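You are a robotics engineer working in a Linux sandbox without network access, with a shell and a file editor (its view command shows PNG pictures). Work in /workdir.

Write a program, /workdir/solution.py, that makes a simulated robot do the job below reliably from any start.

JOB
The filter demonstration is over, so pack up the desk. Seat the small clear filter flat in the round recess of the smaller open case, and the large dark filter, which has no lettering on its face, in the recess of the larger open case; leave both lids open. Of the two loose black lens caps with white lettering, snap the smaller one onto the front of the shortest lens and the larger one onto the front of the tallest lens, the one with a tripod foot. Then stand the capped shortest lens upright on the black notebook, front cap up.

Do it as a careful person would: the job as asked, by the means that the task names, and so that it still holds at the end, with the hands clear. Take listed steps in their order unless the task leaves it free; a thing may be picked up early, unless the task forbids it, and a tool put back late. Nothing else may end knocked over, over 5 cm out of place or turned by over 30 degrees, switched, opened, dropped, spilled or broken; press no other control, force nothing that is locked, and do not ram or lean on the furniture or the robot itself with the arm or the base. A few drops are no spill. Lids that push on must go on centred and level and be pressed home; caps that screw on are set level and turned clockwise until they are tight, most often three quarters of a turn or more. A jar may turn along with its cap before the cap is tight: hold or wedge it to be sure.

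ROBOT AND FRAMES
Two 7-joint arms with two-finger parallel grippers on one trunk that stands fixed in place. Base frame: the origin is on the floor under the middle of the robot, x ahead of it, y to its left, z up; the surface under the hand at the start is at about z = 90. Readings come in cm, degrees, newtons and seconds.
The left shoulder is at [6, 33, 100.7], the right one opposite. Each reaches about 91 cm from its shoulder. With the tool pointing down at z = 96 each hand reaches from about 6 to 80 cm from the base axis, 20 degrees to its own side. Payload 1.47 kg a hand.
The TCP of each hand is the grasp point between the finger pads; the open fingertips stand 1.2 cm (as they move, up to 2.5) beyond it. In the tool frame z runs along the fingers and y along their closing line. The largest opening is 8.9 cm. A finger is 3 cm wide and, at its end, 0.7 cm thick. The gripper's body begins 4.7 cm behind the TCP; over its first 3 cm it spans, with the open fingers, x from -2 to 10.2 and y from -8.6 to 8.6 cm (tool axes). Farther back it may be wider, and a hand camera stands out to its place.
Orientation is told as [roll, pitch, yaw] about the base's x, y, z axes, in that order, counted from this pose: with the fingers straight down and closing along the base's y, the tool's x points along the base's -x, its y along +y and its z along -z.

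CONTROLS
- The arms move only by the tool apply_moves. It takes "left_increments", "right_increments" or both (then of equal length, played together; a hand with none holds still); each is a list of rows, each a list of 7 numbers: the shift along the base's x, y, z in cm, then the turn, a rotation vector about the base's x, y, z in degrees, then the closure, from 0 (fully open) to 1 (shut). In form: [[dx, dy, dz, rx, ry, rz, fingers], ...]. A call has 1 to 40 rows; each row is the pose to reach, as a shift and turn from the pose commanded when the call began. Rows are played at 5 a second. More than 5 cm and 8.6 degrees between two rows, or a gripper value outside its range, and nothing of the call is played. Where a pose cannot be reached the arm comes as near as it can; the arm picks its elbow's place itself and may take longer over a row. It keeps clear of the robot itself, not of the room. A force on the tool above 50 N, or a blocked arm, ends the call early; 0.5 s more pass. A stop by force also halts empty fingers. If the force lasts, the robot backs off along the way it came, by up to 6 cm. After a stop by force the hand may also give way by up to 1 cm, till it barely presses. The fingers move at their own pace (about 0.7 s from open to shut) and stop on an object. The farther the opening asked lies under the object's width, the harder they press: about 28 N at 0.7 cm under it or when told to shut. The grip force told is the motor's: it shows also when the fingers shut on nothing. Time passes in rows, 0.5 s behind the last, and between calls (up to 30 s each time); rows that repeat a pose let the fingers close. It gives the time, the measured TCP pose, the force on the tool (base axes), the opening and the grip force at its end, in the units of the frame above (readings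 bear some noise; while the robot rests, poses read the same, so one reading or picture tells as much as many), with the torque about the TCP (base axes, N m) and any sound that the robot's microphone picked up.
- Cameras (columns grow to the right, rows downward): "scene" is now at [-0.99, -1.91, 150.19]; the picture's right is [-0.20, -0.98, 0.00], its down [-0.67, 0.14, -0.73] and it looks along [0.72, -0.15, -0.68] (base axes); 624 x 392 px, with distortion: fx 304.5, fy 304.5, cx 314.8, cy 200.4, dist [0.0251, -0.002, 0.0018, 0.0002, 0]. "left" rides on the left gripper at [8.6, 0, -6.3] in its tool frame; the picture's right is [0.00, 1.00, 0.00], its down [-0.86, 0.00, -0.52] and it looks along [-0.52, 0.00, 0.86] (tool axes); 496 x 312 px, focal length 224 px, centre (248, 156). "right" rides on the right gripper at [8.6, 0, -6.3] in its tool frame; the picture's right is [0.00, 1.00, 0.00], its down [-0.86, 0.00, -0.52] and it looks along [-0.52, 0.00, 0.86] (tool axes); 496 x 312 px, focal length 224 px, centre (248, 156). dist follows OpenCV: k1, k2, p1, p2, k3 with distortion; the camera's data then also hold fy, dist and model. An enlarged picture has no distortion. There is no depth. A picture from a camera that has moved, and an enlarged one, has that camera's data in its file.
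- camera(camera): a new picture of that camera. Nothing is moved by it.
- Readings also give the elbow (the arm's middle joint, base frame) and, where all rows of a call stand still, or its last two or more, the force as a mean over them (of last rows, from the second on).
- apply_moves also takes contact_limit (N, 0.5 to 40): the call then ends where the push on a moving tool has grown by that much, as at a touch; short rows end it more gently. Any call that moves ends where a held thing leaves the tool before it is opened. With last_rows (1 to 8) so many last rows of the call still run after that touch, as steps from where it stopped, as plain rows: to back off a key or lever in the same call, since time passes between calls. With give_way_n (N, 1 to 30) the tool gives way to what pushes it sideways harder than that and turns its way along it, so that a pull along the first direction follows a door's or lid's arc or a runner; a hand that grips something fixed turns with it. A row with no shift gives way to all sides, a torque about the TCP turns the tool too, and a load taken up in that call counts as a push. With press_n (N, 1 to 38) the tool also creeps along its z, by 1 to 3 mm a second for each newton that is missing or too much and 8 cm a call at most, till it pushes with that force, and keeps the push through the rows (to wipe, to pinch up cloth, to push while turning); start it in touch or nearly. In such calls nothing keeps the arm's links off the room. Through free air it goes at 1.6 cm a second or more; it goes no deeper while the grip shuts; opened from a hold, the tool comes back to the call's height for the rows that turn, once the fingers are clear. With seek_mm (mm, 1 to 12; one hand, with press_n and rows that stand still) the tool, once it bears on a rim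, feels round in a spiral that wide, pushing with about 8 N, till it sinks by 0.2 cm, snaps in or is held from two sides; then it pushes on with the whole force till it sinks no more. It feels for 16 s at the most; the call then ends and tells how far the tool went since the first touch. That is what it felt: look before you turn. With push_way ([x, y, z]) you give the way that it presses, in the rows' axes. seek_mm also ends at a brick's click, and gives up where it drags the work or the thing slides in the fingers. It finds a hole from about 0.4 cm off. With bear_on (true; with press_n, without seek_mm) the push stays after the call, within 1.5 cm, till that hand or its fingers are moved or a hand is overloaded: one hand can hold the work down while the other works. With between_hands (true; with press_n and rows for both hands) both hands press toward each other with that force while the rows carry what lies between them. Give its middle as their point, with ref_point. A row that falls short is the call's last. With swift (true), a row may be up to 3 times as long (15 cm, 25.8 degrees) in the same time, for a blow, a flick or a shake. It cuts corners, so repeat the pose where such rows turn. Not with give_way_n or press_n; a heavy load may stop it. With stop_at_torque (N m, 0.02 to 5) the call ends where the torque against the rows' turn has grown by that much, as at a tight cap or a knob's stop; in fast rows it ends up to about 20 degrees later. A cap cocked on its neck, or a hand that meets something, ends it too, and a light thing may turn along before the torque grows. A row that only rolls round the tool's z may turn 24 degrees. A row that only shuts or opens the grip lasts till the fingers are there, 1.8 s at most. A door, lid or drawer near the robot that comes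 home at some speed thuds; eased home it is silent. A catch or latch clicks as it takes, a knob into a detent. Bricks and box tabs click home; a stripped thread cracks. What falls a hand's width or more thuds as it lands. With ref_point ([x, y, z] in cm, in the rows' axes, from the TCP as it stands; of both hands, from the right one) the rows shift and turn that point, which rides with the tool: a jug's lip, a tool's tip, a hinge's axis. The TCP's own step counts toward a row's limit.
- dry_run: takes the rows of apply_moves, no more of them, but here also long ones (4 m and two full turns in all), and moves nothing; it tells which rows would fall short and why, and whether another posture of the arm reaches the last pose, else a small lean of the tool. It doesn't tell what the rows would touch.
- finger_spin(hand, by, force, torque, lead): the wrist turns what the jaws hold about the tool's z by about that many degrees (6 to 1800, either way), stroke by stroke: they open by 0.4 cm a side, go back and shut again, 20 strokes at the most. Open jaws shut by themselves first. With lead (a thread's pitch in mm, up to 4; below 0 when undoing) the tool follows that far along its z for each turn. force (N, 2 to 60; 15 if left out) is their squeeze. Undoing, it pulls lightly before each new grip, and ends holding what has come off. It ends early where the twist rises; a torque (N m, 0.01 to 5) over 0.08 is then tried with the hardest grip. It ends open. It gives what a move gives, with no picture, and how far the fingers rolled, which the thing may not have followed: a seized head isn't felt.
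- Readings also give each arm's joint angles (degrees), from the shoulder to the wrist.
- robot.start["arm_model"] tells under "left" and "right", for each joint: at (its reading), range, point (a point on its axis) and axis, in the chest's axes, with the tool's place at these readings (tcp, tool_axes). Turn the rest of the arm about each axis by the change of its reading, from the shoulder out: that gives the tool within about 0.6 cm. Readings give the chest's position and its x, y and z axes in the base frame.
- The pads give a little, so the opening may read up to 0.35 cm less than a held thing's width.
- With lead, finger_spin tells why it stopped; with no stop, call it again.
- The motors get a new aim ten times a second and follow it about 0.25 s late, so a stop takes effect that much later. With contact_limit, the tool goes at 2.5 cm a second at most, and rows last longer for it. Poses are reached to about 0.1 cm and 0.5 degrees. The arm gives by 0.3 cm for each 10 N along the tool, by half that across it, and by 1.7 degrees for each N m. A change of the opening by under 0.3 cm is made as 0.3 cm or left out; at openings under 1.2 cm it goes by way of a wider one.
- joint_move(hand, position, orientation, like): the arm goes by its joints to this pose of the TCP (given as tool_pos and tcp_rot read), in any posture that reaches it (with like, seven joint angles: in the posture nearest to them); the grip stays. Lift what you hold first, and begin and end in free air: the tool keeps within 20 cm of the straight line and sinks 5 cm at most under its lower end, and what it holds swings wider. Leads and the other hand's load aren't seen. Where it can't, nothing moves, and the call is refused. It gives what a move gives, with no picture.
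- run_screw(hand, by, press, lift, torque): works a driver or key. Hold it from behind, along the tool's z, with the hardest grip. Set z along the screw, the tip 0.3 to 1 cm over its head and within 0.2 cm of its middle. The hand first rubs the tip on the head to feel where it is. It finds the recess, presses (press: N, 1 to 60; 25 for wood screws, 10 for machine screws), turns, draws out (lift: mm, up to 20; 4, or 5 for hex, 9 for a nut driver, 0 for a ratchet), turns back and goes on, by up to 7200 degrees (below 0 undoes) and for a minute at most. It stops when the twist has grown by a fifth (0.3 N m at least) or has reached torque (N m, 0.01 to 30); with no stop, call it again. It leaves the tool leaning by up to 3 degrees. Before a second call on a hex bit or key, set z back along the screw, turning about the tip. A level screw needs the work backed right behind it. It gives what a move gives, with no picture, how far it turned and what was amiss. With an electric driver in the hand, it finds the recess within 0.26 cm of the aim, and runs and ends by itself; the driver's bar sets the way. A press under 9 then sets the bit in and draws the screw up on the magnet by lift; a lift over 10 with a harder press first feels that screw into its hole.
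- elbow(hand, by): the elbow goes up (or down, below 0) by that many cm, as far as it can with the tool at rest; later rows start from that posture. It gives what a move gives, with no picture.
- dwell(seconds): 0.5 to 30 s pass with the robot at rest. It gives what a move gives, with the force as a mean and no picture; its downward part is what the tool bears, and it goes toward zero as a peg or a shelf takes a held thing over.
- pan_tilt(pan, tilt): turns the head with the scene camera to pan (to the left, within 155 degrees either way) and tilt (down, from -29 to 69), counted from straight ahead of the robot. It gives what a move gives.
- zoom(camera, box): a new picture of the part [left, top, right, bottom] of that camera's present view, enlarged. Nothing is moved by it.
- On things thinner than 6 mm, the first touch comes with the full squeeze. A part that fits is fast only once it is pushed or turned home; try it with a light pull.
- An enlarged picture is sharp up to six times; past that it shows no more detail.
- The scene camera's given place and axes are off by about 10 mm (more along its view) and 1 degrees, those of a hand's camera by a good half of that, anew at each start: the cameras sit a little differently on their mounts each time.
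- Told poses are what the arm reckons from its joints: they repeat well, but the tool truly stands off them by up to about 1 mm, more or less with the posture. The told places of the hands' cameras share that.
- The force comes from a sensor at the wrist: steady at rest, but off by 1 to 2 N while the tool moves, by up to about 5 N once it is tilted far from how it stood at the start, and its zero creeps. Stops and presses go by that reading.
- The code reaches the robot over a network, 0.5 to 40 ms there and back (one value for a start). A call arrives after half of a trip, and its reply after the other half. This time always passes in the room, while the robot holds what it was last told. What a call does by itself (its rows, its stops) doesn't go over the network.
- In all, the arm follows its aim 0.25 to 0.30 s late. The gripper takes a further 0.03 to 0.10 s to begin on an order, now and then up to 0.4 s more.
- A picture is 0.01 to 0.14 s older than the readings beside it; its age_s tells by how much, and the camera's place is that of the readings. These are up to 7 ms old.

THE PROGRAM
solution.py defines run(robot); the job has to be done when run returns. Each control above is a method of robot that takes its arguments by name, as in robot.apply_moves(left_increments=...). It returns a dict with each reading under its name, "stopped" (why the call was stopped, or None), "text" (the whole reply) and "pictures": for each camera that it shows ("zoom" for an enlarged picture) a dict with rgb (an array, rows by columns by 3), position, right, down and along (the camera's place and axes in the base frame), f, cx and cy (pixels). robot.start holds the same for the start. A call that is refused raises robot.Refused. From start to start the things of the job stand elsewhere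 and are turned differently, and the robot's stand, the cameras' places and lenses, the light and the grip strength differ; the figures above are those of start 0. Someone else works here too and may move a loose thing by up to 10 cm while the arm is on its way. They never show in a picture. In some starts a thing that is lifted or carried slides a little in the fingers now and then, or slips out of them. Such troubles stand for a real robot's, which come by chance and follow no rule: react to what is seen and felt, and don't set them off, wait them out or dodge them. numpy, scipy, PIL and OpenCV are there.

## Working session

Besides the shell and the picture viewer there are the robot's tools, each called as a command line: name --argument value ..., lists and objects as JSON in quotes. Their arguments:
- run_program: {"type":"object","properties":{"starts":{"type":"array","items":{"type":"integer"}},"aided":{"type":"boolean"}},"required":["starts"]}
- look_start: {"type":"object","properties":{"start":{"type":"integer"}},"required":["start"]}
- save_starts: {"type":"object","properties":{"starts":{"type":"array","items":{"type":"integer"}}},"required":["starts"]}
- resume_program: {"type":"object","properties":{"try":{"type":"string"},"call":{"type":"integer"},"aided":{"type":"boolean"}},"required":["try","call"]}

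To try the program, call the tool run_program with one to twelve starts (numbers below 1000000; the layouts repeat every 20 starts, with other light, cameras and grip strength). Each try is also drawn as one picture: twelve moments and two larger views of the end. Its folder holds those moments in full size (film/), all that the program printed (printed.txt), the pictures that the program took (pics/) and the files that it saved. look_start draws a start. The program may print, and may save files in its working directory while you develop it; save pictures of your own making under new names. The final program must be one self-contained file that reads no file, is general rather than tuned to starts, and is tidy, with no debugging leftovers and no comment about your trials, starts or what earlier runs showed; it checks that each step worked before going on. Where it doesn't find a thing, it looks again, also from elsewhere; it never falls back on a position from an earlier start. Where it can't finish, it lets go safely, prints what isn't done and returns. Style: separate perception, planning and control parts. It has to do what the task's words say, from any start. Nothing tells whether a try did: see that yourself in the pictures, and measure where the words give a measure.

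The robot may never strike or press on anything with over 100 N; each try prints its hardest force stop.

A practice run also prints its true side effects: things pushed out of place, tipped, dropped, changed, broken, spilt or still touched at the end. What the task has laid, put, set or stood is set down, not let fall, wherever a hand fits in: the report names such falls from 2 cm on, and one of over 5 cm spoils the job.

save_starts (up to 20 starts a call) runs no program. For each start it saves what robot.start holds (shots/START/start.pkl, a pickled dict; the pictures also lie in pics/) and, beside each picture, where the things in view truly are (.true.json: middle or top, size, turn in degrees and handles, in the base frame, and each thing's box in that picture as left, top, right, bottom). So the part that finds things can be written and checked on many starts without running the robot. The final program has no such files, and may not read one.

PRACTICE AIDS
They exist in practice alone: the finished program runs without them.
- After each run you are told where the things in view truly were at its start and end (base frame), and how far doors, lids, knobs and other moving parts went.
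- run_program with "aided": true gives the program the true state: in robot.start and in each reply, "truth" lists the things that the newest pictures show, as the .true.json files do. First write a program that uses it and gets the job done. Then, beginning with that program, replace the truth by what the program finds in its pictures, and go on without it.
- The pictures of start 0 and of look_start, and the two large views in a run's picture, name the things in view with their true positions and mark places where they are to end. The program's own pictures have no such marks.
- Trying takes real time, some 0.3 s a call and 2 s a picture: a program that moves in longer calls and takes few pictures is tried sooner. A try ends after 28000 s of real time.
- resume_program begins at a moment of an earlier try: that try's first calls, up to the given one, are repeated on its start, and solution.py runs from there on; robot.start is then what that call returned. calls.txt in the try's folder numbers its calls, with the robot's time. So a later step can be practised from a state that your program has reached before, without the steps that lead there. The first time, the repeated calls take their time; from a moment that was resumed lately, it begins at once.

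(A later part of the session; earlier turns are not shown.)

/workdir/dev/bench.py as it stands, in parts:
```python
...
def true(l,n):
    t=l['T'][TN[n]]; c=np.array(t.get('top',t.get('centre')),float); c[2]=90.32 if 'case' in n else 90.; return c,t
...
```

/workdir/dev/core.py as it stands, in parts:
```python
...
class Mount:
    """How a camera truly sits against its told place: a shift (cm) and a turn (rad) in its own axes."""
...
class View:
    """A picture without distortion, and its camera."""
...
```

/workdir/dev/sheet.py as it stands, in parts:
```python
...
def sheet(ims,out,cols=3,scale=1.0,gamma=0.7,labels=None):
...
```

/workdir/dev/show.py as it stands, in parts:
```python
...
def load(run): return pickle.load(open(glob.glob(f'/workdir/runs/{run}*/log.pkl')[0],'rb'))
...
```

```bash
cd /workdir; cat dev/runner.py dev/trace_run.py dev/show.py dev/det2.py dev/det3.py dev/data.py dev/ed.py; ls shots shots/0; df -h /workdir | tail -1; du -sh runs
```

```text
import sys; sys.path.insert(0,'/workdir/dev')
from trace_run import traced
def run(robot): traced(robot)
"""development runner: the program itself does not see the truth; the trace compares with it"""
import sys,time,pickle,traceback; sys.path.insert(0,'/workdir/dev')
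import core
from core import *
from aid import Rec
TN={'notebook':'notebook','tall lens':'telephoto zoom lens','large case':'77mm polarizing filter case','small case':'58mm UV filter case','short lens':'standard prime lens','large cap':'telephoto zoom front cap','dark filter':'77mm polarizing filter','small cap':'standard prime front cap','clear filter':'58mm UV filter'}
MID={'clear filter':.335,'dark filter':.22,'small cap':.39,'large cap':.39,'short lens':3.55}
def traced(robot,main=None,LEVEL=-1):
    rec=Rec(robot); full=open('trace.txt','w')
    def tr(n):
        t=rec.T.get(TN.get(n)); return None if t is None else (np.array(t.get('top',t.get('centre')),float),t)
    def hook(*a,level=0):
        out=[]; thing=None
        if a[0]=='true in hand':
            _,th,pose,g=a; t=tr(th.name); c=t[0].copy(); c[2]=(t[1]['foot_top_z'][0]+t[1]['foot_top_z'][1])/2 if 0 else c[2]
            a=('   true-grip',((c-(MID[th.name])*pose.axes@g.up-pose.at)@pose.axes-g.at).round(2),'tilt',t[1]['tilt'])
        for x in a:
            if isinstance(x,Thing):
                thing=x; out.append(x.name); rec.log[-1].setdefault('thing',x.name); t=tr(x.name)
                if t: out.append(f"[{t[0][0]} {t[0][1]} t{t[1].get('tilt')} z{t[1].get('foot_top_z',[0])[0]} y{t[1].get('yaw')}]")
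            elif isinstance(x,Fit):
                t=tr(thing.name) if thing else None; e=x.at-(flat(t[0]) if t else 0)
                out.append(f'({e[0]:.2f},{e[1]:.2f},{e[2]:.2f} t{tilt_of(x.up):.1f} s{x.support:.2f} v{x.seen:.2f})')
            elif isinstance(x,Station): out.append(f'(merit {x.merit:.2f} yaw {x.pose.yaw:.0f} lean {tilt_of(x.pose.up):.0f})')
            elif isinstance(x,Hand): pass
            elif isinstance(x,(float,np.floating)): out.append(f'{x:.2f}')
            else: out.append(str(x).replace('np.float64',''))
        line=f"{rec.last.get('time_s',0):.0f}s #{len(rec.log)} "+' '.join(out); print(line,file=full,flush=True)
        if level<=LEVEL: print(line[:150])
    ofit=core.fit; calls=[]
    def fit_(shape,views,at,up=UP,*a,**k):
        r=ofit(shape,views,at,up,*a,**k); return r
    oz=core.Camera.zoom
    def z(self,points=None):
        v=oz(self,points); rec.log[-1]['view']=v; rec.log[-1]['by']=[f.name for f in traceback.extract_stack()[-6:-1]]; return v
    core.Camera.zoom=z
    core.NOTE[0]=hook; t0=time.process_time()
    def full_run(r):
        J=core.Job(r); J.do(); J.head.zoom()
    try: (main or full_run)(rec)
    except Exception: print(traceback.format_exc()[-1500:])
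    finally:
        print('cpu',round(time.process_time()-t0),'pics',len(rec.log))
        for l in rec.log:
            if 'view' in l: v=l.pop('view'); l['err']=v.mount.error; l['covered']=np.packbits(v.covered>0)
        rec.save()
        T=rec.T; o=[]
        for a,b in(('clear filter','small case'),('dark filter','large case'),('small cap','short lens'),('large cap','tall lens'),('short lens','notebook')):
            try: f,k=T[TN[a]],T[TN[b]]; o.append(f"{a}: {(np.array(f['centre'])-k['centre']).round(1)} t{f['tilt']}/{k['tilt']} z{f['foot_top_z']}")
            except Exception: o.append(a+' ?')
        print('END',' | '.join(o),file=full,flush=True)
import sys,glob,pickle; sys.path.insert(0,'/workdir/dev')
from trace_run import *
from sheet import sheet
def load(run): return pickle.load(open(glob.glob(f'/workdir/runs/{run}*/log.pkl')[0],'rb'))
def tool(l):
    h=l['cam']; ax=Rotation.from_euler('xyz',l['read'][h+'_tcp_rot'],degrees=True).as_matrix()@TOOL_DOWN
    up=-ax[:,2]; return Pose(np.array(l['read'][h+'_tool_pos']),bearing(leaning(up).T@-ax[:,0]),up),l['read'][h+'_finger_gap']
def mk(l,err=None):
    m=Mount()
    if err is not None: m.error=np.array(err,float)
    v=View(l['pic'],m)
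    if l['cam']!='scene': v.cover(finger_hulls(*tool(l)))
    return v
def overlay(v,shape,at,up=UP,reach=.2,k=2):
    im=cv2.resize((255*(v.rgb/255)**.7).astype(np.uint8),None,fx=k,fy=k,interpolation=cv2.INTER_CUBIC)
    e,_=trace(v,shape,at,up,reach)
    if len(e):
        m=shape.miss(*v.rays(e),at,up)
        for p,d in zip(e,m): cv2.circle(im,tuple(((p+.5)*k).astype(int)),2,(0,255,0) if abs(d)<.06 else (255,0,0) if d>0 else (0,0,255),-1)
    return im
def save(ims,cols=2):
    while len(ims)%cols: ims.append(0*ims[0])
    cv2.imwrite('/workdir/view/a.png',np.vstack([np.hstack(ims[i:i+cols]) for i in range(0,len(ims),cols)])[...,::-1])
def known_desk(l,without=()):
    D=Desk()
    for t in D.things:
        x=l['T'].get(TN.get(t.name))
        if x and t.name not in without:
            c=np.array(x.get('top',x.get('centre')),float); t.at=flat(c)+(90+t.rest_height)*UP; t.doubt=.3
            t.yaw=x['yaw']-(90 if t.kind=='case' else 0)
    return D
def loud(): core.NOTE[0]=lambda *a,level=0: print(*[x.name if isinstance(x,Thing) else f'({x.at.round(2)} t{tilt_of(x.up):.1f} s{x.support:.2f} v{x.seen:.2f})' if isinstance(x,Fit) else x for x in a])
if __name__=='__main__':
    L=load(sys.argv[1]); idx=eval(sys.argv[2]); sheet([L[i-1]['pic']['rgb'][...,::-1] for i in idx],'/workdir/view/a.png',labels=[str(i) for i in idx],cols=3)
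from det import *
from multiprocessing import Pool
def armcover(v,l,K):
    for side,k in K.items():
        q=np.array(l['read'][side+'_joint angles']); p,g=tool({**l,'cam':side})
        v.cover(ball_hulls(np.vstack([k.link_balls(q),hand_balls(p,g)[::3],[[*(k.shoulder-UP*d),8.5] for d in(0,8,16,24)]])))
def one(s):
    L=log(s); o,T=TT[s]; K=kin(s); out=[]
    for i,l in enumerate(L[:9]):
        v=mkview(l)
        if l['cam']=='scene': armcover(v,l,K)
        t0=time.process_time(); S=Search(v,90.)
        for t in desk_things():
            C=S.candidates(t)
            names=[KEY.get(t.name)] if t.name not in('large cap','dark filter') else ['cap77','pol']
            tr=[o[n]['at'] if n else np.array(T.get('wide zoom lens',T.get('wide lens focus ring',{'centre':[0,0,0]}))['centre'],float) for n in names]
            good=[c for c in C if min(norm(flat(c[1]-a)) for a in tr)<3.2]; bad=[c for c in C if min(norm(flat(c[1]-a)) for a in tr)>=3.2]
            mine=[c for c in good if norm(flat(c[1]-tr[0 if t.name!='dark filter' else 1]))<3.2]
            if t.name=='large cap': bad=[c for c in bad]
            extra=None
            if mine:
                t.at,t.yaw=mine[0][1:]
                if t.kind=='case': t.yaw=S.lid_direction(t); extra=wrapped(t.yaw-(o[names[0]]['yaw']-90))
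                if t.kind=='book': extra=wrapped(t.yaw-o['book']['yaw']-90,180)
                if t.shape is TALL_LENS: t.yaw,sc=S.foot_direction(t); extra=(wrapped(t.yaw-o['tele']['yaw']),sc)
                if t.kind in('cap','dark filter'): extra=lettering(v,t)
                if mine[0][0]>.5: S.leave_out(t)
            out.append((s,i,t.name,mine[0][0] if mine else 0,norm(flat(mine[0][1]-tr[0 if t.name!='dark filter' else 1])) if mine else 0,bad[0][0] if bad else 0,bad[0][1] if bad else None,extra))
        out.append((s,i,'time',time.process_time()-t0,0,0,None,None))
    return out
if __name__=='__main__':
    R=sum(Pool(2).map(one,range(20,40)),[]); pickle.dump(R,open('/workdir/dev/det.pkl','wb'))
    for n in [t.name for t in desk_things()]+['time']:
        r=[x for x in R if x[2]==n]
        print(n); print('  scene0',' '.join(f'{x[3]:.2f}' for x in r if x[1]==0))
        print('  best  ',' '.join(f'{max(x[3] for x in r if x[0]==s and x[1]>2):.2f}' for s in range(20,40)))
        print('  false',[(x[0],x[1],round(x[5],2),x[6][:2].round().tolist()) for x in sorted(r,key=lambda x:-x[5])[:3] if x[5]],' err',np.percentile([x[4] for x in r if x[3]>.5],[50,100]).round(1))
        e=[x for x in r if x[7] is not None and x[3]>.5]
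        if n=='tall lens': print('  foot',sorted([(round(x[7][1],2),round(x[7][0])) for x in e if abs(x[7][0])>12])[::-1][:8],len(e),np.percentile([x[7][1] for x in e if x[1]==0],[0,25,50]))
        elif e: print('  extra scene',np.percentile([x[7] for x in e if x[1]<3],[0,5,50,95,100]).round(2),'hand',np.percentile([x[7] for x in e if x[1]>2],[0,5,50,95,100]).round(2))
from det2 import *
import core
def one(s):
    L=log(s); o,T=TT[s]; K=kin(s); D=Desk(); out=f'{s}:'
    def state():
        r=''
        for t in D.things:
            if t.name not in KEY: continue
            e=None if t.at is None else norm(flat(t.at-o[KEY[t.name]]['at']))
            if e is None: r+=f' -{t.name}'
            elif e>t.doubt+.5: r+=f' !{t.name}({e:.1f})'
            elif t.kind=='case' and abs(wrapped(t.yaw-o[KEY[t.name]]['yaw']+90))>6 or t.shape is TALL_LENS and abs(wrapped(t.yaw-o['tele']['yaw']))>7: r+=f' yaw {t.name} {t.yaw}'
        return r
    last=None
    for i,l in enumerate(L[:9]):
        if i in(1,2): continue
        v=mkview(l)
        if l['cam']=='scene': armcover(v,l,K)
        D.take_in(v,3.5 if l['cam']=='scene' else 1.5); r=state()
        if r!=last: out+=f' [{i}]{r}'
        last=r
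    return out+('' if D['spare lens'].at is not None else ' (no spare)')
if __name__=='__main__': print('\n'.join(Pool(2).map(one,range(20,40))))
import sys; sys.path.insert(0,'/workdir/dev')
import pickle,glob,cv2,numpy as np
from sheet import sheet
def log(s): return pickle.load(open(sorted(glob.glob(f'/workdir/runs/01[234]_start{s}/log.pkl'))[-1],'rb'))
from aid import *
def truth(s):
    T=log(s)[-1]['T']; o={}
    for k,n in NAMES.items():
        t=T[n]; o[k]=dict(at=np.array(t.get('top',t.get('centre')),float),yaw=t['yaw'],tilt=t.get('tilt',0),z=t.get('foot_top_z'))
    return o,T
def kin(s=0):
    st=pickle.load(open(f'/workdir/shots/{s%20}/start.pkl','rb')); return {k:Kinematics(st['arm_model'][k],st['chest position'],st['chest axes']) for k in('left','right')}
def sub(f,a,b,n=1):
    p='/workdir/src/'+f; s=open(p).read()
    assert s.count(a)>=1,(f,a)
    assert n==0 or s.count(a)==n,(f,a,s.count(a))
    open(p,'w').write(s.replace(a,b))
shots:
0
1
10
11
12
13
14
15
16
17
18
19
2
3
4
5
6
7
8
9

shots/0:
pics
start.pkl
/dev/vda        252G  3.6G   78G   5% /
2.2G	runs
```

save_starts --starts '[100,101,102,103,104,105,106,107,108,109,110,111,112,113,114,115,116,117,118,119]'

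```text
shots/100: start.pkl, pics/000_scene.true.json, pics/000_right.true.json, pics/000_left.true.json
shots/101: start.pkl, pics/000_scene.true.json, pics/000_right.true.json, pics/000_left.true.json
shots/102: start.pkl, pics/000_scene.true.json, pics/000_right.true.json, pics/000_left.true.json
shots/103: start.pkl, pics/000_scene.true.json, pics/000_right.true.json, pics/000_left.true.json
shots/104: start.pkl, pics/000_scene.true.json, pics/000_right.true.json, pics/000_left.true.json
shots/105: start.pkl, pics/000_scene.true.json, pics/000_right.true.json, pics/000_left.true.json
shots/106: start.pkl, pics/000_scene.true.json, pics/000_right.true.json, pics/000_left.true.json
shots/107: start.pkl, pics/000_scene.true.json, pics/000_right.true.json, pics/000_left.true.json
shots/108: start.pkl, pics/000_scene.true.json, pics/000_right.true.json, pics/000_left.true.json
shots/109: start.pkl, pics/000_scene.true.json, pics/000_right.true.json, pics/000_left.true.json
shots/110: start.pkl, pics/000_scene.true.json, pics/000_right.true.json, pics/000_left.true.json
shots/111: start.pkl, pics/000_scene.true.json, pics/000_right.true.json, pics/000_left.true.json
shots/112: start.pkl, pics/000_scene.true.json, pics/000_right.true.json, pics/000_left.true.json
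shots/113: start.pkl, pics/000_scene.true.json, pics/000_right.true.json, pics/000_left.true.json
shots/114: start.pkl, pics/000_scene.true.json, pics/000_right.true.json, pics/000_left.true.json
shots/115: start.pkl, pics/000_scene.true.json, pics/000_right.true.json, pics/000_left.true.json
shots/116: start.pkl, pics/000_scene.true.json, pics/000_right.true.json, pics/000_left.true.json
shots/117: start.pkl, pics/000_scene.true.json, pics/000_right.true.json, pics/000_left.true.json
shots/118: start.pkl, pics/000_scene.true.json, pics/000_right.true.json, pics/000_left.true.json
shots/119: start.pkl, pics/000_scene.true.json, pics/000_right.true.json, pics/000_left.true.json
```

```bash
cd /workdir/dev; cat aid.py det.py sheet.py; python3 -c "
from show import *
L=load('024_start52'); print(L[0].keys())
sheet([L[i]['pic']['rgb'][...,::-1] for i in range(6)],'/workdir/view/a.png',labels=[str(i) for i in range(6)],cols=3)"
```

```text
from core import *
import pickle
class Rec:
    """wraps the robot: keeps the truth and every picture"""
    def __init__(s,robot):
        s.r=robot; s.start=robot.start; s.Refused=robot.Refused; s.T={}; s.log=[]; s.last={}; s.tag=''; s.take(robot.start)
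    def take(s,r):
        for t in r.get('truth') or []: s.T[t['name']]={**s.T.get(t['name'],{}),**t}
        s.last.update({k:v for k,v in r.items() if k not in('pictures','truth','text')})
    def __getattr__(s,n):
        def f(**kw):
            r=getattr(s.r,n)(**kw); s.take(r)
            for c,p in r['pictures'].items():
                s.log.append(dict(tag=s.tag,cam=kw.get('camera',c),box=kw.get('box'),pic=p,read=dict(s.last),T=dict(s.T)))
            return r
        return f
    def save(s,n='log.pkl'): pickle.dump(s.log,open(n,'wb'))
    def c(s,n): t=s.T[n]; return np.array(t.get('centre',t.get('top')),float)
NAMES=dict(uv='58mm UV filter',pol='77mm polarizing filter',c58='58mm UV filter case',c77='77mm polarizing filter case',prime='standard prime lens',tele='telephoto zoom lens',cap58='standard prime front cap',cap77='telephoto zoom front cap',book='notebook')
def true_obstacles(rec):
    t=rec.c(NAMES['tele']); yaw=rec.T[NAMES['tele']]['yaw']
    return [Obstacle(t,113,4.4),Obstacle(t+5.8*heading(yaw),104.5,0.3,(2,2),yaw),Obstacle(rec.c(NAMES['prime']),97,3.8)]
def zoom_at(link,cam,pose,c,w):
    ax=pose.axes; pos=pose.at+ax@[8.6,0,-6.3]; r=ax@[0,1,0]; d=ax@[-.856,0,-.517]; a=ax@[-.517,0,.856]
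    v=c-pos; z=v@a; u,vv=248+224.3*(v@r)/z,156+224.3*(v@d)/z; w=w*224.3/z; hh=w*312/496
    box=[max(0,int(u-w)),max(0,int(vv-hh)),min(496,int(u+w)),min(312,int(vv+hh))]
    return link.call('zoom',camera=cam,box=box)['pictures']['zoom']
def park(arm):
    k=arm.kinematics; s=1 if arm.side=='left' else -1
    at=k.shoulder+heading(s*85)*30; at[2]=126
    p=Pose(at,k.plain_yaw(at))
    if arm.aim.at[2]<122:
        at=arm.aim.at; d=flat(at-k.shoulder)
        arm.move(arm.aim.at_height(max(at[2],104)), Pose(flat(k.shoulder)+unit(d)*min(norm(d),48)+UP*123,arm.aim.yaw))
    arm.swing(p,k.elbow_up(p))
def ready(arm,goal):
    k=arm.kinematics; d=flat(goal.at-k.shoulder); at=flat(k.shoulder)+unit(d)*np.clip(norm(d),25,46)+UP*123
    p=Pose(at,goal.yaw); arm.swing(p,k.elbow_up(p))
from data import *
import time
TT=pickle.load(open('/workdir/dev/truth.pkl','rb'))
KEY={'notebook':'book','tall lens':'tele','large case':'c77','small case':'c58','short lens':'prime','large cap':'cap77','dark filter':'pol','small cap':'cap58','clear filter':'uv'}
def tool(l):
    h=l['cam']; ax=Rotation.from_euler('xyz',l['read'][h+'_tcp_rot'],degrees=True).as_matrix()@TOOL_DOWN
    up=-ax[:,2]; return Pose(np.array(l['read'][h+'_tool_pos']),bearing(leaning(up).T@-ax[:,0]),up),l['read'][h+'_finger_gap']
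def mkview(l):
    v=View(l['pic'],Mount())
    if l['cam']!='scene': v.cover(finger_hulls(*tool(l)))
    return v
if __name__=='__main__':
    ims=[]
    for s,i in((20,0),(29,0),(35,0),(23,4),(35,5),(31,8)):
        l=log(s)[i]; v=mkview(l); S=Search(v,90.); m=S.maps
        ims+=[v.rgb[:,:,::-1],255*np.nan_to_num(np.dstack([m['dark'],m['white'],m['wood']]))]
    sheet(ims,'/workdir/view/a.png',cols=4,gamma=1)
import pickle,cv2,numpy as np,sys
def sheet(ims,out,cols=3,scale=1.0,gamma=0.7,labels=None):
    o=[]
    for k,i in enumerate(ims):
        i=(255*(np.clip(i,0,255)/255.)**gamma).astype(np.uint8)
        i=cv2.resize(i,(int(496*scale),int(312*scale)),interpolation=cv2.INTER_CUBIC) if scale else i
        i=np.ascontiguousarray(i)
        if labels: cv2.putText(i,labels[k],(4,16),0,0.5,(0,0,255),1)
        o.append(i)
    while len(o)%cols: o.append(np.zeros_like(o[0]))
    cv2.imwrite(out,np.vstack([np.hstack(o[i:i+cols]) for i in range(0,len(o),cols)]))
if __name__=='__main__':
    L=pickle.load(open(sys.argv[1],'rb'))
    L=[l for l in L if l['box'] and any(k in l['tag'] for k in sys.argv[2].split(','))]
    sheet([l['pic']['rgb'][:,:,::-1] for l in L],'/workdir/view/a.png',labels=[l['tag'] for l in L])
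dict_keys(['tag', 'cam', 'box', 'pic', 'read', 'T', 'by', 'err', 'covered'])
```

View /workdir/view/a.png

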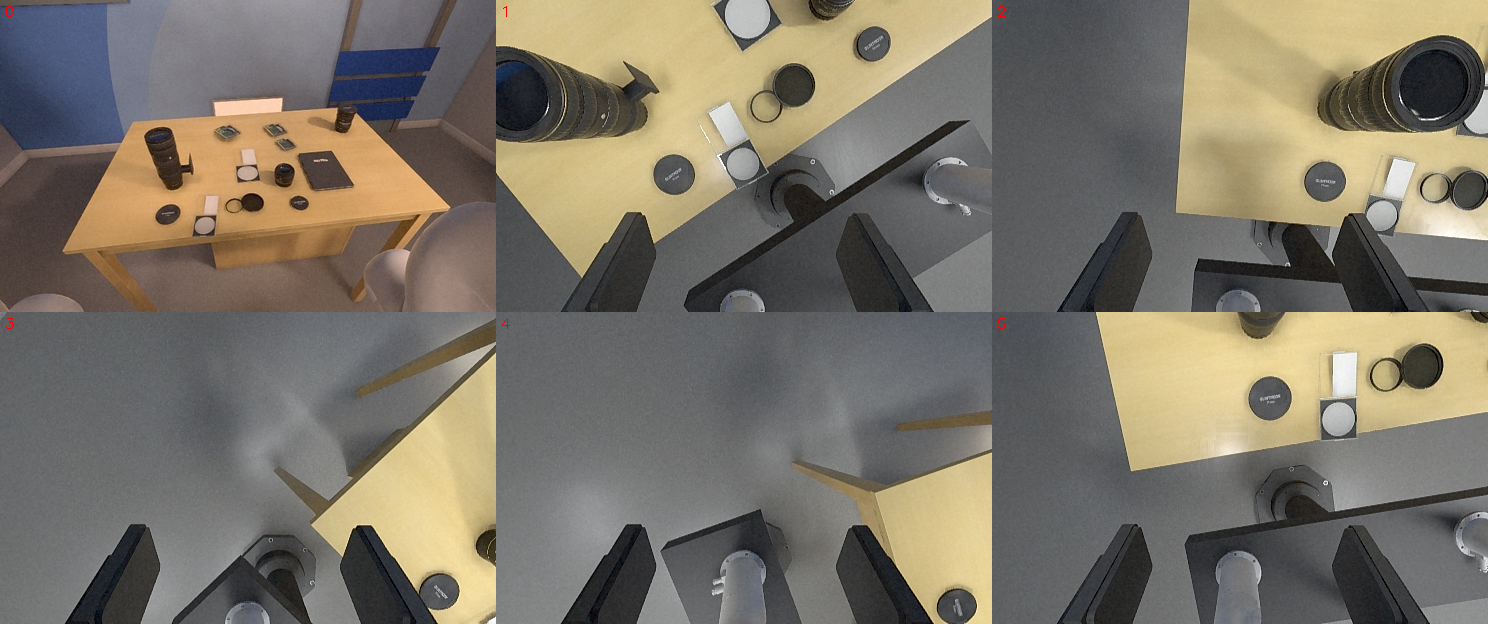

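save_starts --starts '[120,121,122,123,124,125,126,127,128,129,130,131,132,133,134,135,136,137,138,139]'

```text
shots/120: start.pkl, pics/000_scene.true.json, pics/000_right.true.json, pics/000_left.true.json
shots/121: start.pkl, pics/000_scene.true.json, pics/000_right.true.json, pics/000_left.true.json
shots/122: start.pkl, pics/000_scene.true.json, pics/000_right.true.json, pics/000_left.true.json
shots/123: start.pkl, pics/000_scene.true.json, pics/000_right.true.json, pics/000_left.true.json
shots/124: start.pkl, pics/000_scene.true.json, pics/000_right.true.json, pics/000_left.true.json
shots/125: start.pkl, pics/000_scene.true.json, pics/000_right.true.json, pics/000_left.true.json
shots/126: start.pkl, pics/000_scene.true.json, pics/000_right.true.json, pics/000_left.true.json
shots/127: start.pkl, pics/000_scene.true.json, pics/000_right.true.json, pics/000_left.true.json
shots/128: start.pkl, pics/000_scene.true.json, pics/000_right.true.json, pics/000_left.true.json
shots/129: start.pkl, pics/000_scene.true.json, pics/000_right.true.json, pics/000_left.true.json
shots/130: start.pkl, pics/000_scene.true.json, pics/000_right.true.json, pics/000_left.true.json
shots/131: start.pkl, pics/000_scene.true.json, pics/000_right.true.json, pics/000_left.true.json
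shots/132: start.pkl, pics/000_scene.true.json, pics/000_right.true.json, pics/000_left.true.json
shots/133: start.pkl, pics/000_scene.true.json, pics/000_right.true.json, pics/000_left.true.json
shots/134: start.pkl, pics/000_scene.true.json, pics/000_right.true.json, pics/000_left.true.json
shots/135: start.pkl, pics/000_scene.true.json, pics/000_right.true.json, pics/000_left.true.json
shots/136: start.pkl, pics/000_scene.true.json, pics/000_right.true.json, pics/000_left.true.json
shots/137: start.pkl, pics/000_scene.true.json, pics/000_right.true.json, pics/000_left.true.json
shots/138: start.pkl, pics/000_scene.true.json, pics/000_right.true.json, pics/000_left.true.json
shots/139: start.pkl, pics/000_scene.true.json, pics/000_right.true.json, pics/000_left.true.json
```

save_starts --starts '[140,141,142,143,144,145,146,147,148,149,150,151,152,153,154,155,156,157,158,159]'

```text
shots/140: start.pkl, pics/000_scene.true.json, pics/000_right.true.json, pics/000_left.true.json
shots/141: start.pkl, pics/000_scene.true.json, pics/000_right.true.json, pics/000_left.true.json
shots/142: start.pkl, pics/000_scene.true.json, pics/000_right.true.json, pics/000_left.true.json
shots/143: start.pkl, pics/000_scene.true.json, pics/000_right.true.json, pics/000_left.true.json
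shots/144: start.pkl, pics/000_scene.true.json, pics/000_right.true.json, pics/000_left.true.json
shots/145: start.pkl, pics/000_scene.true.json, pics/000_right.true.json, pics/000_left.true.json
shots/146: start.pkl, pics/000_scene.true.json, pics/000_right.true.json, pics/000_left.true.json
shots/147: start.pkl, pics/000_scene.true.json, pics/000_right.true.json, pics/000_left.true.json
shots/148: start.pkl, pics/000_scene.true.json, pics/000_right.true.json, pics/000_left.true.json
shots/149: start.pkl, pics/000_scene.true.json, pics/000_right.true.json, pics/000_left.true.json
shots/150: start.pkl, pics/000_scene.true.json, pics/000_right.true.json, pics/000_left.true.json
shots/151: start.pkl, pics/000_scene.true.json, pics/000_right.true.json, pics/000_left.true.json
shots/152: start.pkl, pics/000_scene.true.json, pics/000_right.true.json, pics/000_left.true.json
shots/153: start.pkl, pics/000_scene.true.json, pics/000_right.true.json, pics/000_left.true.json
shots/154: start.pkl, pics/000_scene.true.json, pics/000_right.true.json, pics/000_left.true.json
shots/155: start.pkl, pics/000_scene.true.json, pics/000_right.true.json, pics/000_left.true.json
shots/156: start.pkl, pics/000_scene.true.json, pics/000_right.true.json, pics/000_left.true.json
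shots/157: start.pkl, pics/000_scene.true.json, pics/000_right.true.json, pics/000_left.true.json
shots/158: start.pkl, pics/000_scene.true.json, pics/000_right.true.json, pics/000_left.true.json
shots/159: start.pkl, pics/000_scene.true.json, pics/000_right.true.json, pics/000_left.true.json
```

save_starts --starts '[160,161,162,163,164,165,166,167,168,169,170,171,172,173,174,175,176,177,178,179]'

```text
shots/160: start.pkl, pics/000_scene.true.json, pics/000_right.true.json, pics/000_left.true.json
shots/161: start.pkl, pics/000_scene.true.json, pics/000_right.true.json, pics/000_left.true.json
shots/162: start.pkl, pics/000_scene.true.json, pics/000_right.true.json, pics/000_left.true.json
shots/163: start.pkl, pics/000_scene.true.json, pics/000_right.true.json, pics/000_left.true.json
shots/164: start.pkl, pics/000_scene.true.json, pics/000_right.true.json, pics/000_left.true.json
shots/165: start.pkl, pics/000_scene.true.json, pics/000_right.true.json, pics/000_left.true.json
shots/166: start.pkl, pics/000_scene.true.json, pics/000_right.true.json, pics/000_left.true.json
shots/167: start.pkl, pics/000_scene.true.json, pics/000_right.true.json, pics/000_left.true.json
shots/168: start.pkl, pics/000_scene.true.json, pics/000_right.true.json, pics/000_left.true.json
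shots/169: start.pkl, pics/000_scene.true.json, pics/000_right.true.json, pics/000_left.true.json
shots/170: start.pkl, pics/000_scene.true.json, pics/000_right.true.json, pics/000_left.true.json
shots/171: start.pkl, pics/000_scene.true.json, pics/000_right.true.json, pics/000_left.true.json
shots/172: start.pkl, pics/000_scene.true.json, pics/000_right.true.json, pics/000_left.true.json
shots/173: start.pkl, pics/000_scene.true.json, pics/000_right.true.json, pics/000_left.true.json
shots/174: start.pkl, pics/000_scene.true.json, pics/000_right.true.json, pics/000_left.true.json
shots/175: start.pkl, pics/000_scene.true.json, pics/000_right.true.json, pics/000_left.true.json
shots/176: start.pkl, pics/000_scene.true.json, pics/000_right.true.json, pics/000_left.true.json
shots/177: start.pkl, pics/000_scene.true.json, pics/000_right.true.json, pics/000_left.true.json
shots/178: start.pkl, pics/000_scene.true.json, pics/000_right.true.json, pics/000_left.true.json
shots/179: start.pkl, pics/000_scene.true.json, pics/000_right.true.json, pics/000_left.true.json
```

save_starts --starts '[180,181,182,183,184,185,186,187,188,189,190,191,192,193,194,195,196,197,198,199]'

```text
shots/180: start.pkl, pics/000_scene.true.json, pics/000_right.true.json, pics/000_left.true.json
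shots/181: start.pkl, pics/000_scene.true.json, pics/000_right.true.json, pics/000_left.true.json
shots/182: start.pkl, pics/000_scene.true.json, pics/000_right.true.json, pics/000_left.true.json
shots/183: start.pkl, pics/000_scene.true.json, pics/000_right.true.json, pics/000_left.true.json
shots/184: start.pkl, pics/000_scene.true.json, pics/000_right.true.json, pics/000_left.true.json
shots/185: start.pkl, pics/000_scene.true.json, pics/000_right.true.json, pics/000_left.true.json
shots/186: start.pkl, pics/000_scene.true.json, pics/000_right.true.json, pics/000_left.true.json
shots/187: start.pkl, pics/000_scene.true.json, pics/000_right.true.json, pics/000_left.true.json
shots/188: start.pkl, pics/000_scene.true.json, pics/000_right.true.json, pics/000_left.true.json
shots/189: start.pkl, pics/000_scene.true.json, pics/000_right.true.json, pics/000_left.true.json
shots/190: start.pkl, pics/000_scene.true.json, pics/000_right.true.json, pics/000_left.true.json
shots/191: start.pkl, pics/000_scene.true.json, pics/000_right.true.json, pics/000_left.true.json
shots/192: start.pkl, pics/000_scene.true.json, pics/000_right.true.json, pics/000_left.true.json
shots/193: start.pkl, pics/000_scene.true.json, pics/000_right.true.json, pics/000_left.true.json
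shots/194: start.pkl, pics/000_scene.true.json, pics/000_right.true.json, pics/000_left.true.json
shots/195: start.pkl, pics/000_scene.true.json, pics/000_right.true.json, pics/000_left.true.json
shots/196: start.pkl, pics/000_scene.true.json, pics/000_right.true.json, pics/000_left.true.json
shots/197: start.pkl, pics/000_scene.true.json, pics/000_right.true.json, pics/000_left.true.json
shots/198: start.pkl, pics/000_scene.true.json, pics/000_right.true.json, pics/000_left.true.json
shots/199: start.pkl, pics/000_scene.true.json, pics/000_right.true.json, pics/000_left.true.json
```

```bash
cd /workdir/dev; cat > col.py <<'E'
from show import *
import json
R=[]
for s in list(range(20))+list(range(100,200)):
    st=pickle.load(open(f'/workdir/shots/{s}/start.pkl','rb'))
    for c in('scene','left','right'):
        v=View(st['pictures'][c],Mount())
        T=json.load(open(f'/workdir/shots/{s}/pics/000_{c}.true.json'))
        if s==0 and c=='scene': print(st['pictures'][c].keys(), type(T), str(T)[:300])
        rgb=cv2.GaussianBlur(v.rgb,(0,0),1).reshape(-1,3)
        r,g,b=rgb.T
        w=(r-b>0.17*(r+b))&(r>50)
        w&=r>np.percentile(r[w],60) if w.any() else w
        R.append((s,c,np.median(rgb[w],0),w.mean(),np.median(rgb,0)))
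for c in('scene','left','right'):
    X=[r for r in R if r[1]==c]; M=np.array([r[2] for r in X])
    print(c,'R',np.percentile(M[:,0],[0,5,50,95,100]).round(),'g/r',np.percentile(M[:,1]/M[:,0],[0,5,50,95,100]).round(2),'b/r',np.percentile(M[:,2]/M[:,0],[0,5,50,95,100]).round(2))
    for k,f in(('g/r',M[:,1]/M[:,0]),('b/r',M[:,2]/M[:,0]),('R',M[:,0])):
        o=np.argsort(f); print('  ',k,[X[i][0] for i in o[:4]],[X[i][0] for i in o[-4:]])
E
python3 col.py
```

```text
dict_keys(['position', 'right', 'down', 'along', 'f', 'cx', 'cy', 'fy', 'dist', 'model', 'age_s', 'rgb']) <class 'dict'> {'time_s': 0.0, 'things': [{'name': '58mm UV filter', 'centre': [42.4, -4.5, 90.3], 'size': [6.0, 6.0, 0.7], 'yaw': -67.0, 'tilt': 0, 'foot_top_z': [90.0, 90.7], 'box': [278, 244, 303, 265]}, {'name': '58mm UV filter case', 'top': [59.4, 1.5, 90.3], 'size': [6.7, 7.4], 'yaw': 147.0}, {'name': '77mm 
scene R [152. 187. 210. 234. 255.] g/r [0.8  0.82 0.86 0.9  0.97] b/r [0.48 0.5  0.54 0.58 0.66]
   g/r [144, 160, 156, 136] [191, 183, 184, 3]
   b/r [160, 14, 144, 156] [143, 3, 183, 184]
   R [140, 170, 6, 138] [188, 166, 191, 3]
left R [169. 182. 204. 247. 255.] g/r [0.73 0.82 0.86 0.9  0.92] b/r [0.42 0.5  0.54 0.58 0.62]
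   g/r [176, 109, 171, 136] [3, 145, 183, 8]
   b/r [176, 109, 187, 171] [3, 145, 183, 8]
   R [139, 178, 117, 4] [109, 176, 184, 127]
right R [174. 186. 215. 251. 255.] g/r [0.82 0.83 0.86 0.92 0.95] b/r [0.48 0.49 0.54 0.6  0.63]
   g/r [111, 103, 2, 172] [176, 198, 142, 137]
   b/r [111, 172, 103, 192] [11, 198, 176, 137]
   R [164, 101, 198, 6] [153, 0, 157, 142]
```

```bash
cd /workdir; for d in runs/01[5-9]* runs/02*; do [ -f $d/trace.txt ] && { echo "== $d $(tail -1 $d/trace.txt | grep -c END) $(grep -c TROUBLE $d/trace.txt)"; grep -E 'left the tool|slipped|fell' $d/trace.txt | cut -c1-170 | head -6; }; done; ls runs/024_start53; tail -5 runs/024_start53/calls.txt | cut -c1-200
```

```text
== runs/015_start20 0 0
== runs/016_start20 0 0
== runs/017_start24 0 0
== runs/018_start24 0 0
== runs/019_start28 0 0
== runs/020_start21 1 12
== runs/020_start23 1 13
== runs/020_start31 1 8
394s #56 TROUBLE the right arm did not arrive: stopped in row 8 (right hand): the held thing left the tool; the commanded pose is now the measured one
831s #127 TROUBLE the right arm did not arrive: stopped in row 6 (right hand): the held thing left the tool; the commanded pose is now the measured one
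== runs/021_start31 1 0
== runs/021_start42 1 3
== runs/021_start45 1 36
== runs/021_start46 1 37
== runs/021_start47 1 36
== runs/021_start49 1 7
352s #55 TROUBLE the left arm did not arrive: stopped in row 5 (left hand): the held thing left the tool; the commanded pose is now the measured one
352s #55 fell dark filter [34.4 37.4 t0 z90.0 y-42.0] [41.5 44.2 90. ] [41.5 44.2 96.1]
625s #90 TROUBLE the left arm did not arrive: stopped in row 10 (left hand): the held thing left the tool; the commanded pose is now the measured one
625s #90 fell large cap [10.7 50.3 t175 z89.9 y-22.0] [22.3 62.8 90. ] [ 22.3  62.8 117.7]
== runs/023_start42 1 3
== runs/023_start45 1 0
== runs/023_start46 1 0
== runs/023_start47 1 1
== runs/024_start50 1 2
== runs/024_start52 1 19
== runs/024_start53 1 6
596s #75 TROUBLE the right arm did not arrive: stopped in row 1 (right hand): the held thing left the tool; the commanded pose is now the measured one
596s #75 fell small cap [48.5 -6.2 t2 z96.1 y-88.0] [48.1 -6.  90.1] [48.  -6.1 99.1]
== runs/024_start55 1 1
== runs/024_start56 1 0
== runs/024_start59 1 1
calls.txt
film
film.png
log.pkl
pics
printed.txt
solution.py
trace.txt
588 919.4 s apply_moves
589 921.5 s apply_moves
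590 923.0 s joint_move
591 924.5 s joint_move
592 924.5 s zoom
```

```bash
cd /workdir/dev; cat > col2.py <<'E'
from show import *
for run in('024_start52','024_start53','024_start55'):
    L=load(run); out={}
    for l in L:
        rgb=cv2.GaussianBlur(np.float32(l['pic']['rgb']),(0,0),1.5).reshape(-1,3); w=rgb[:,0]-rgb[:,2]
        m=np.median(rgb[w>=np.percentile(w,95)],0); out.setdefault(l['cam'],[]).append([m[0],m[1]/m[0],m[2]/m[0]])
    for c,o in out.items(): print(run,c,len(o),np.percentile(o,[5,50,95],axis=0).T.round(2).tolist())
R={}
for s in list(range(20))+list(range(100,200)):
    st=pickle.load(open(f'/workdir/shots/{s}/start.pkl','rb'))
    for c in('scene','left','right'):
        rgb=cv2.GaussianBlur(np.float32(st['pictures'][c]['rgb']),(0,0),1.5).reshape(-1,3); w=rgb[:,0]-rgb[:,2]
        m=np.median(rgb[w>=np.percentile(w,95)],0); R.setdefault(c,[]).append([m[0],m[1]/m[0],m[2]/m[0]])
for c,o in R.items(): print(c,np.percentile(o,[0,5,50,95,100],axis=0).T.round(2).tolist())
E
python3 col2.py
```

```text
024_start52 scene 13 [[205.66, 205.73, 205.87], [0.68, 0.68, 0.68], [0.37, 0.37, 0.37]]
024_start52 left 128 [[179.95, 202.91, 225.22], [0.86, 0.87, 0.87], [0.52, 0.54, 0.55]]
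024_start52 right 129 [[198.05, 224.49, 244.32], [0.85, 0.86, 0.86], [0.53, 0.54, 0.56]]
024_start53 scene 7 [[247.77, 247.91, 247.99], [0.87, 0.87, 0.87], [0.53, 0.53, 0.54]]
024_start53 left 76 [[172.88, 211.97, 230.88], [0.82, 0.82, 0.83], [0.45, 0.47, 0.51]]
024_start53 right 43 [[173.82, 191.05, 206.21], [0.86, 0.86, 0.87], [0.5, 0.52, 0.55]]
024_start55 scene 2 [[229.98, 230.6, 231.23], [0.88, 0.88, 0.88], [0.56, 0.56, 0.56]]
024_start55 left 61 [[146.94, 179.35, 206.44], [0.88, 0.89, 0.9], [0.53, 0.55, 0.58]]
024_start55 right 28 [[196.88, 208.23, 238.36], [0.85, 0.86, 0.86], [0.51, 0.52, 0.56]]
scene [[159.39, 196.79, 224.47, 246.25, 253.38], [0.8, 0.83, 0.86, 0.9, 0.97], [0.47, 0.49, 0.53, 0.57, 0.65]]
left [[173.45, 189.84, 212.49, 251.34, 253.47], [0.72, 0.81, 0.86, 0.9, 0.92], [0.41, 0.49, 0.52, 0.57, 0.6]]
right [[173.12, 197.41, 226.73, 251.12, 252.5], [0.82, 0.83, 0.86, 0.91, 0.95], [0.47, 0.49, 0.53, 0.59, 0.62]]
```

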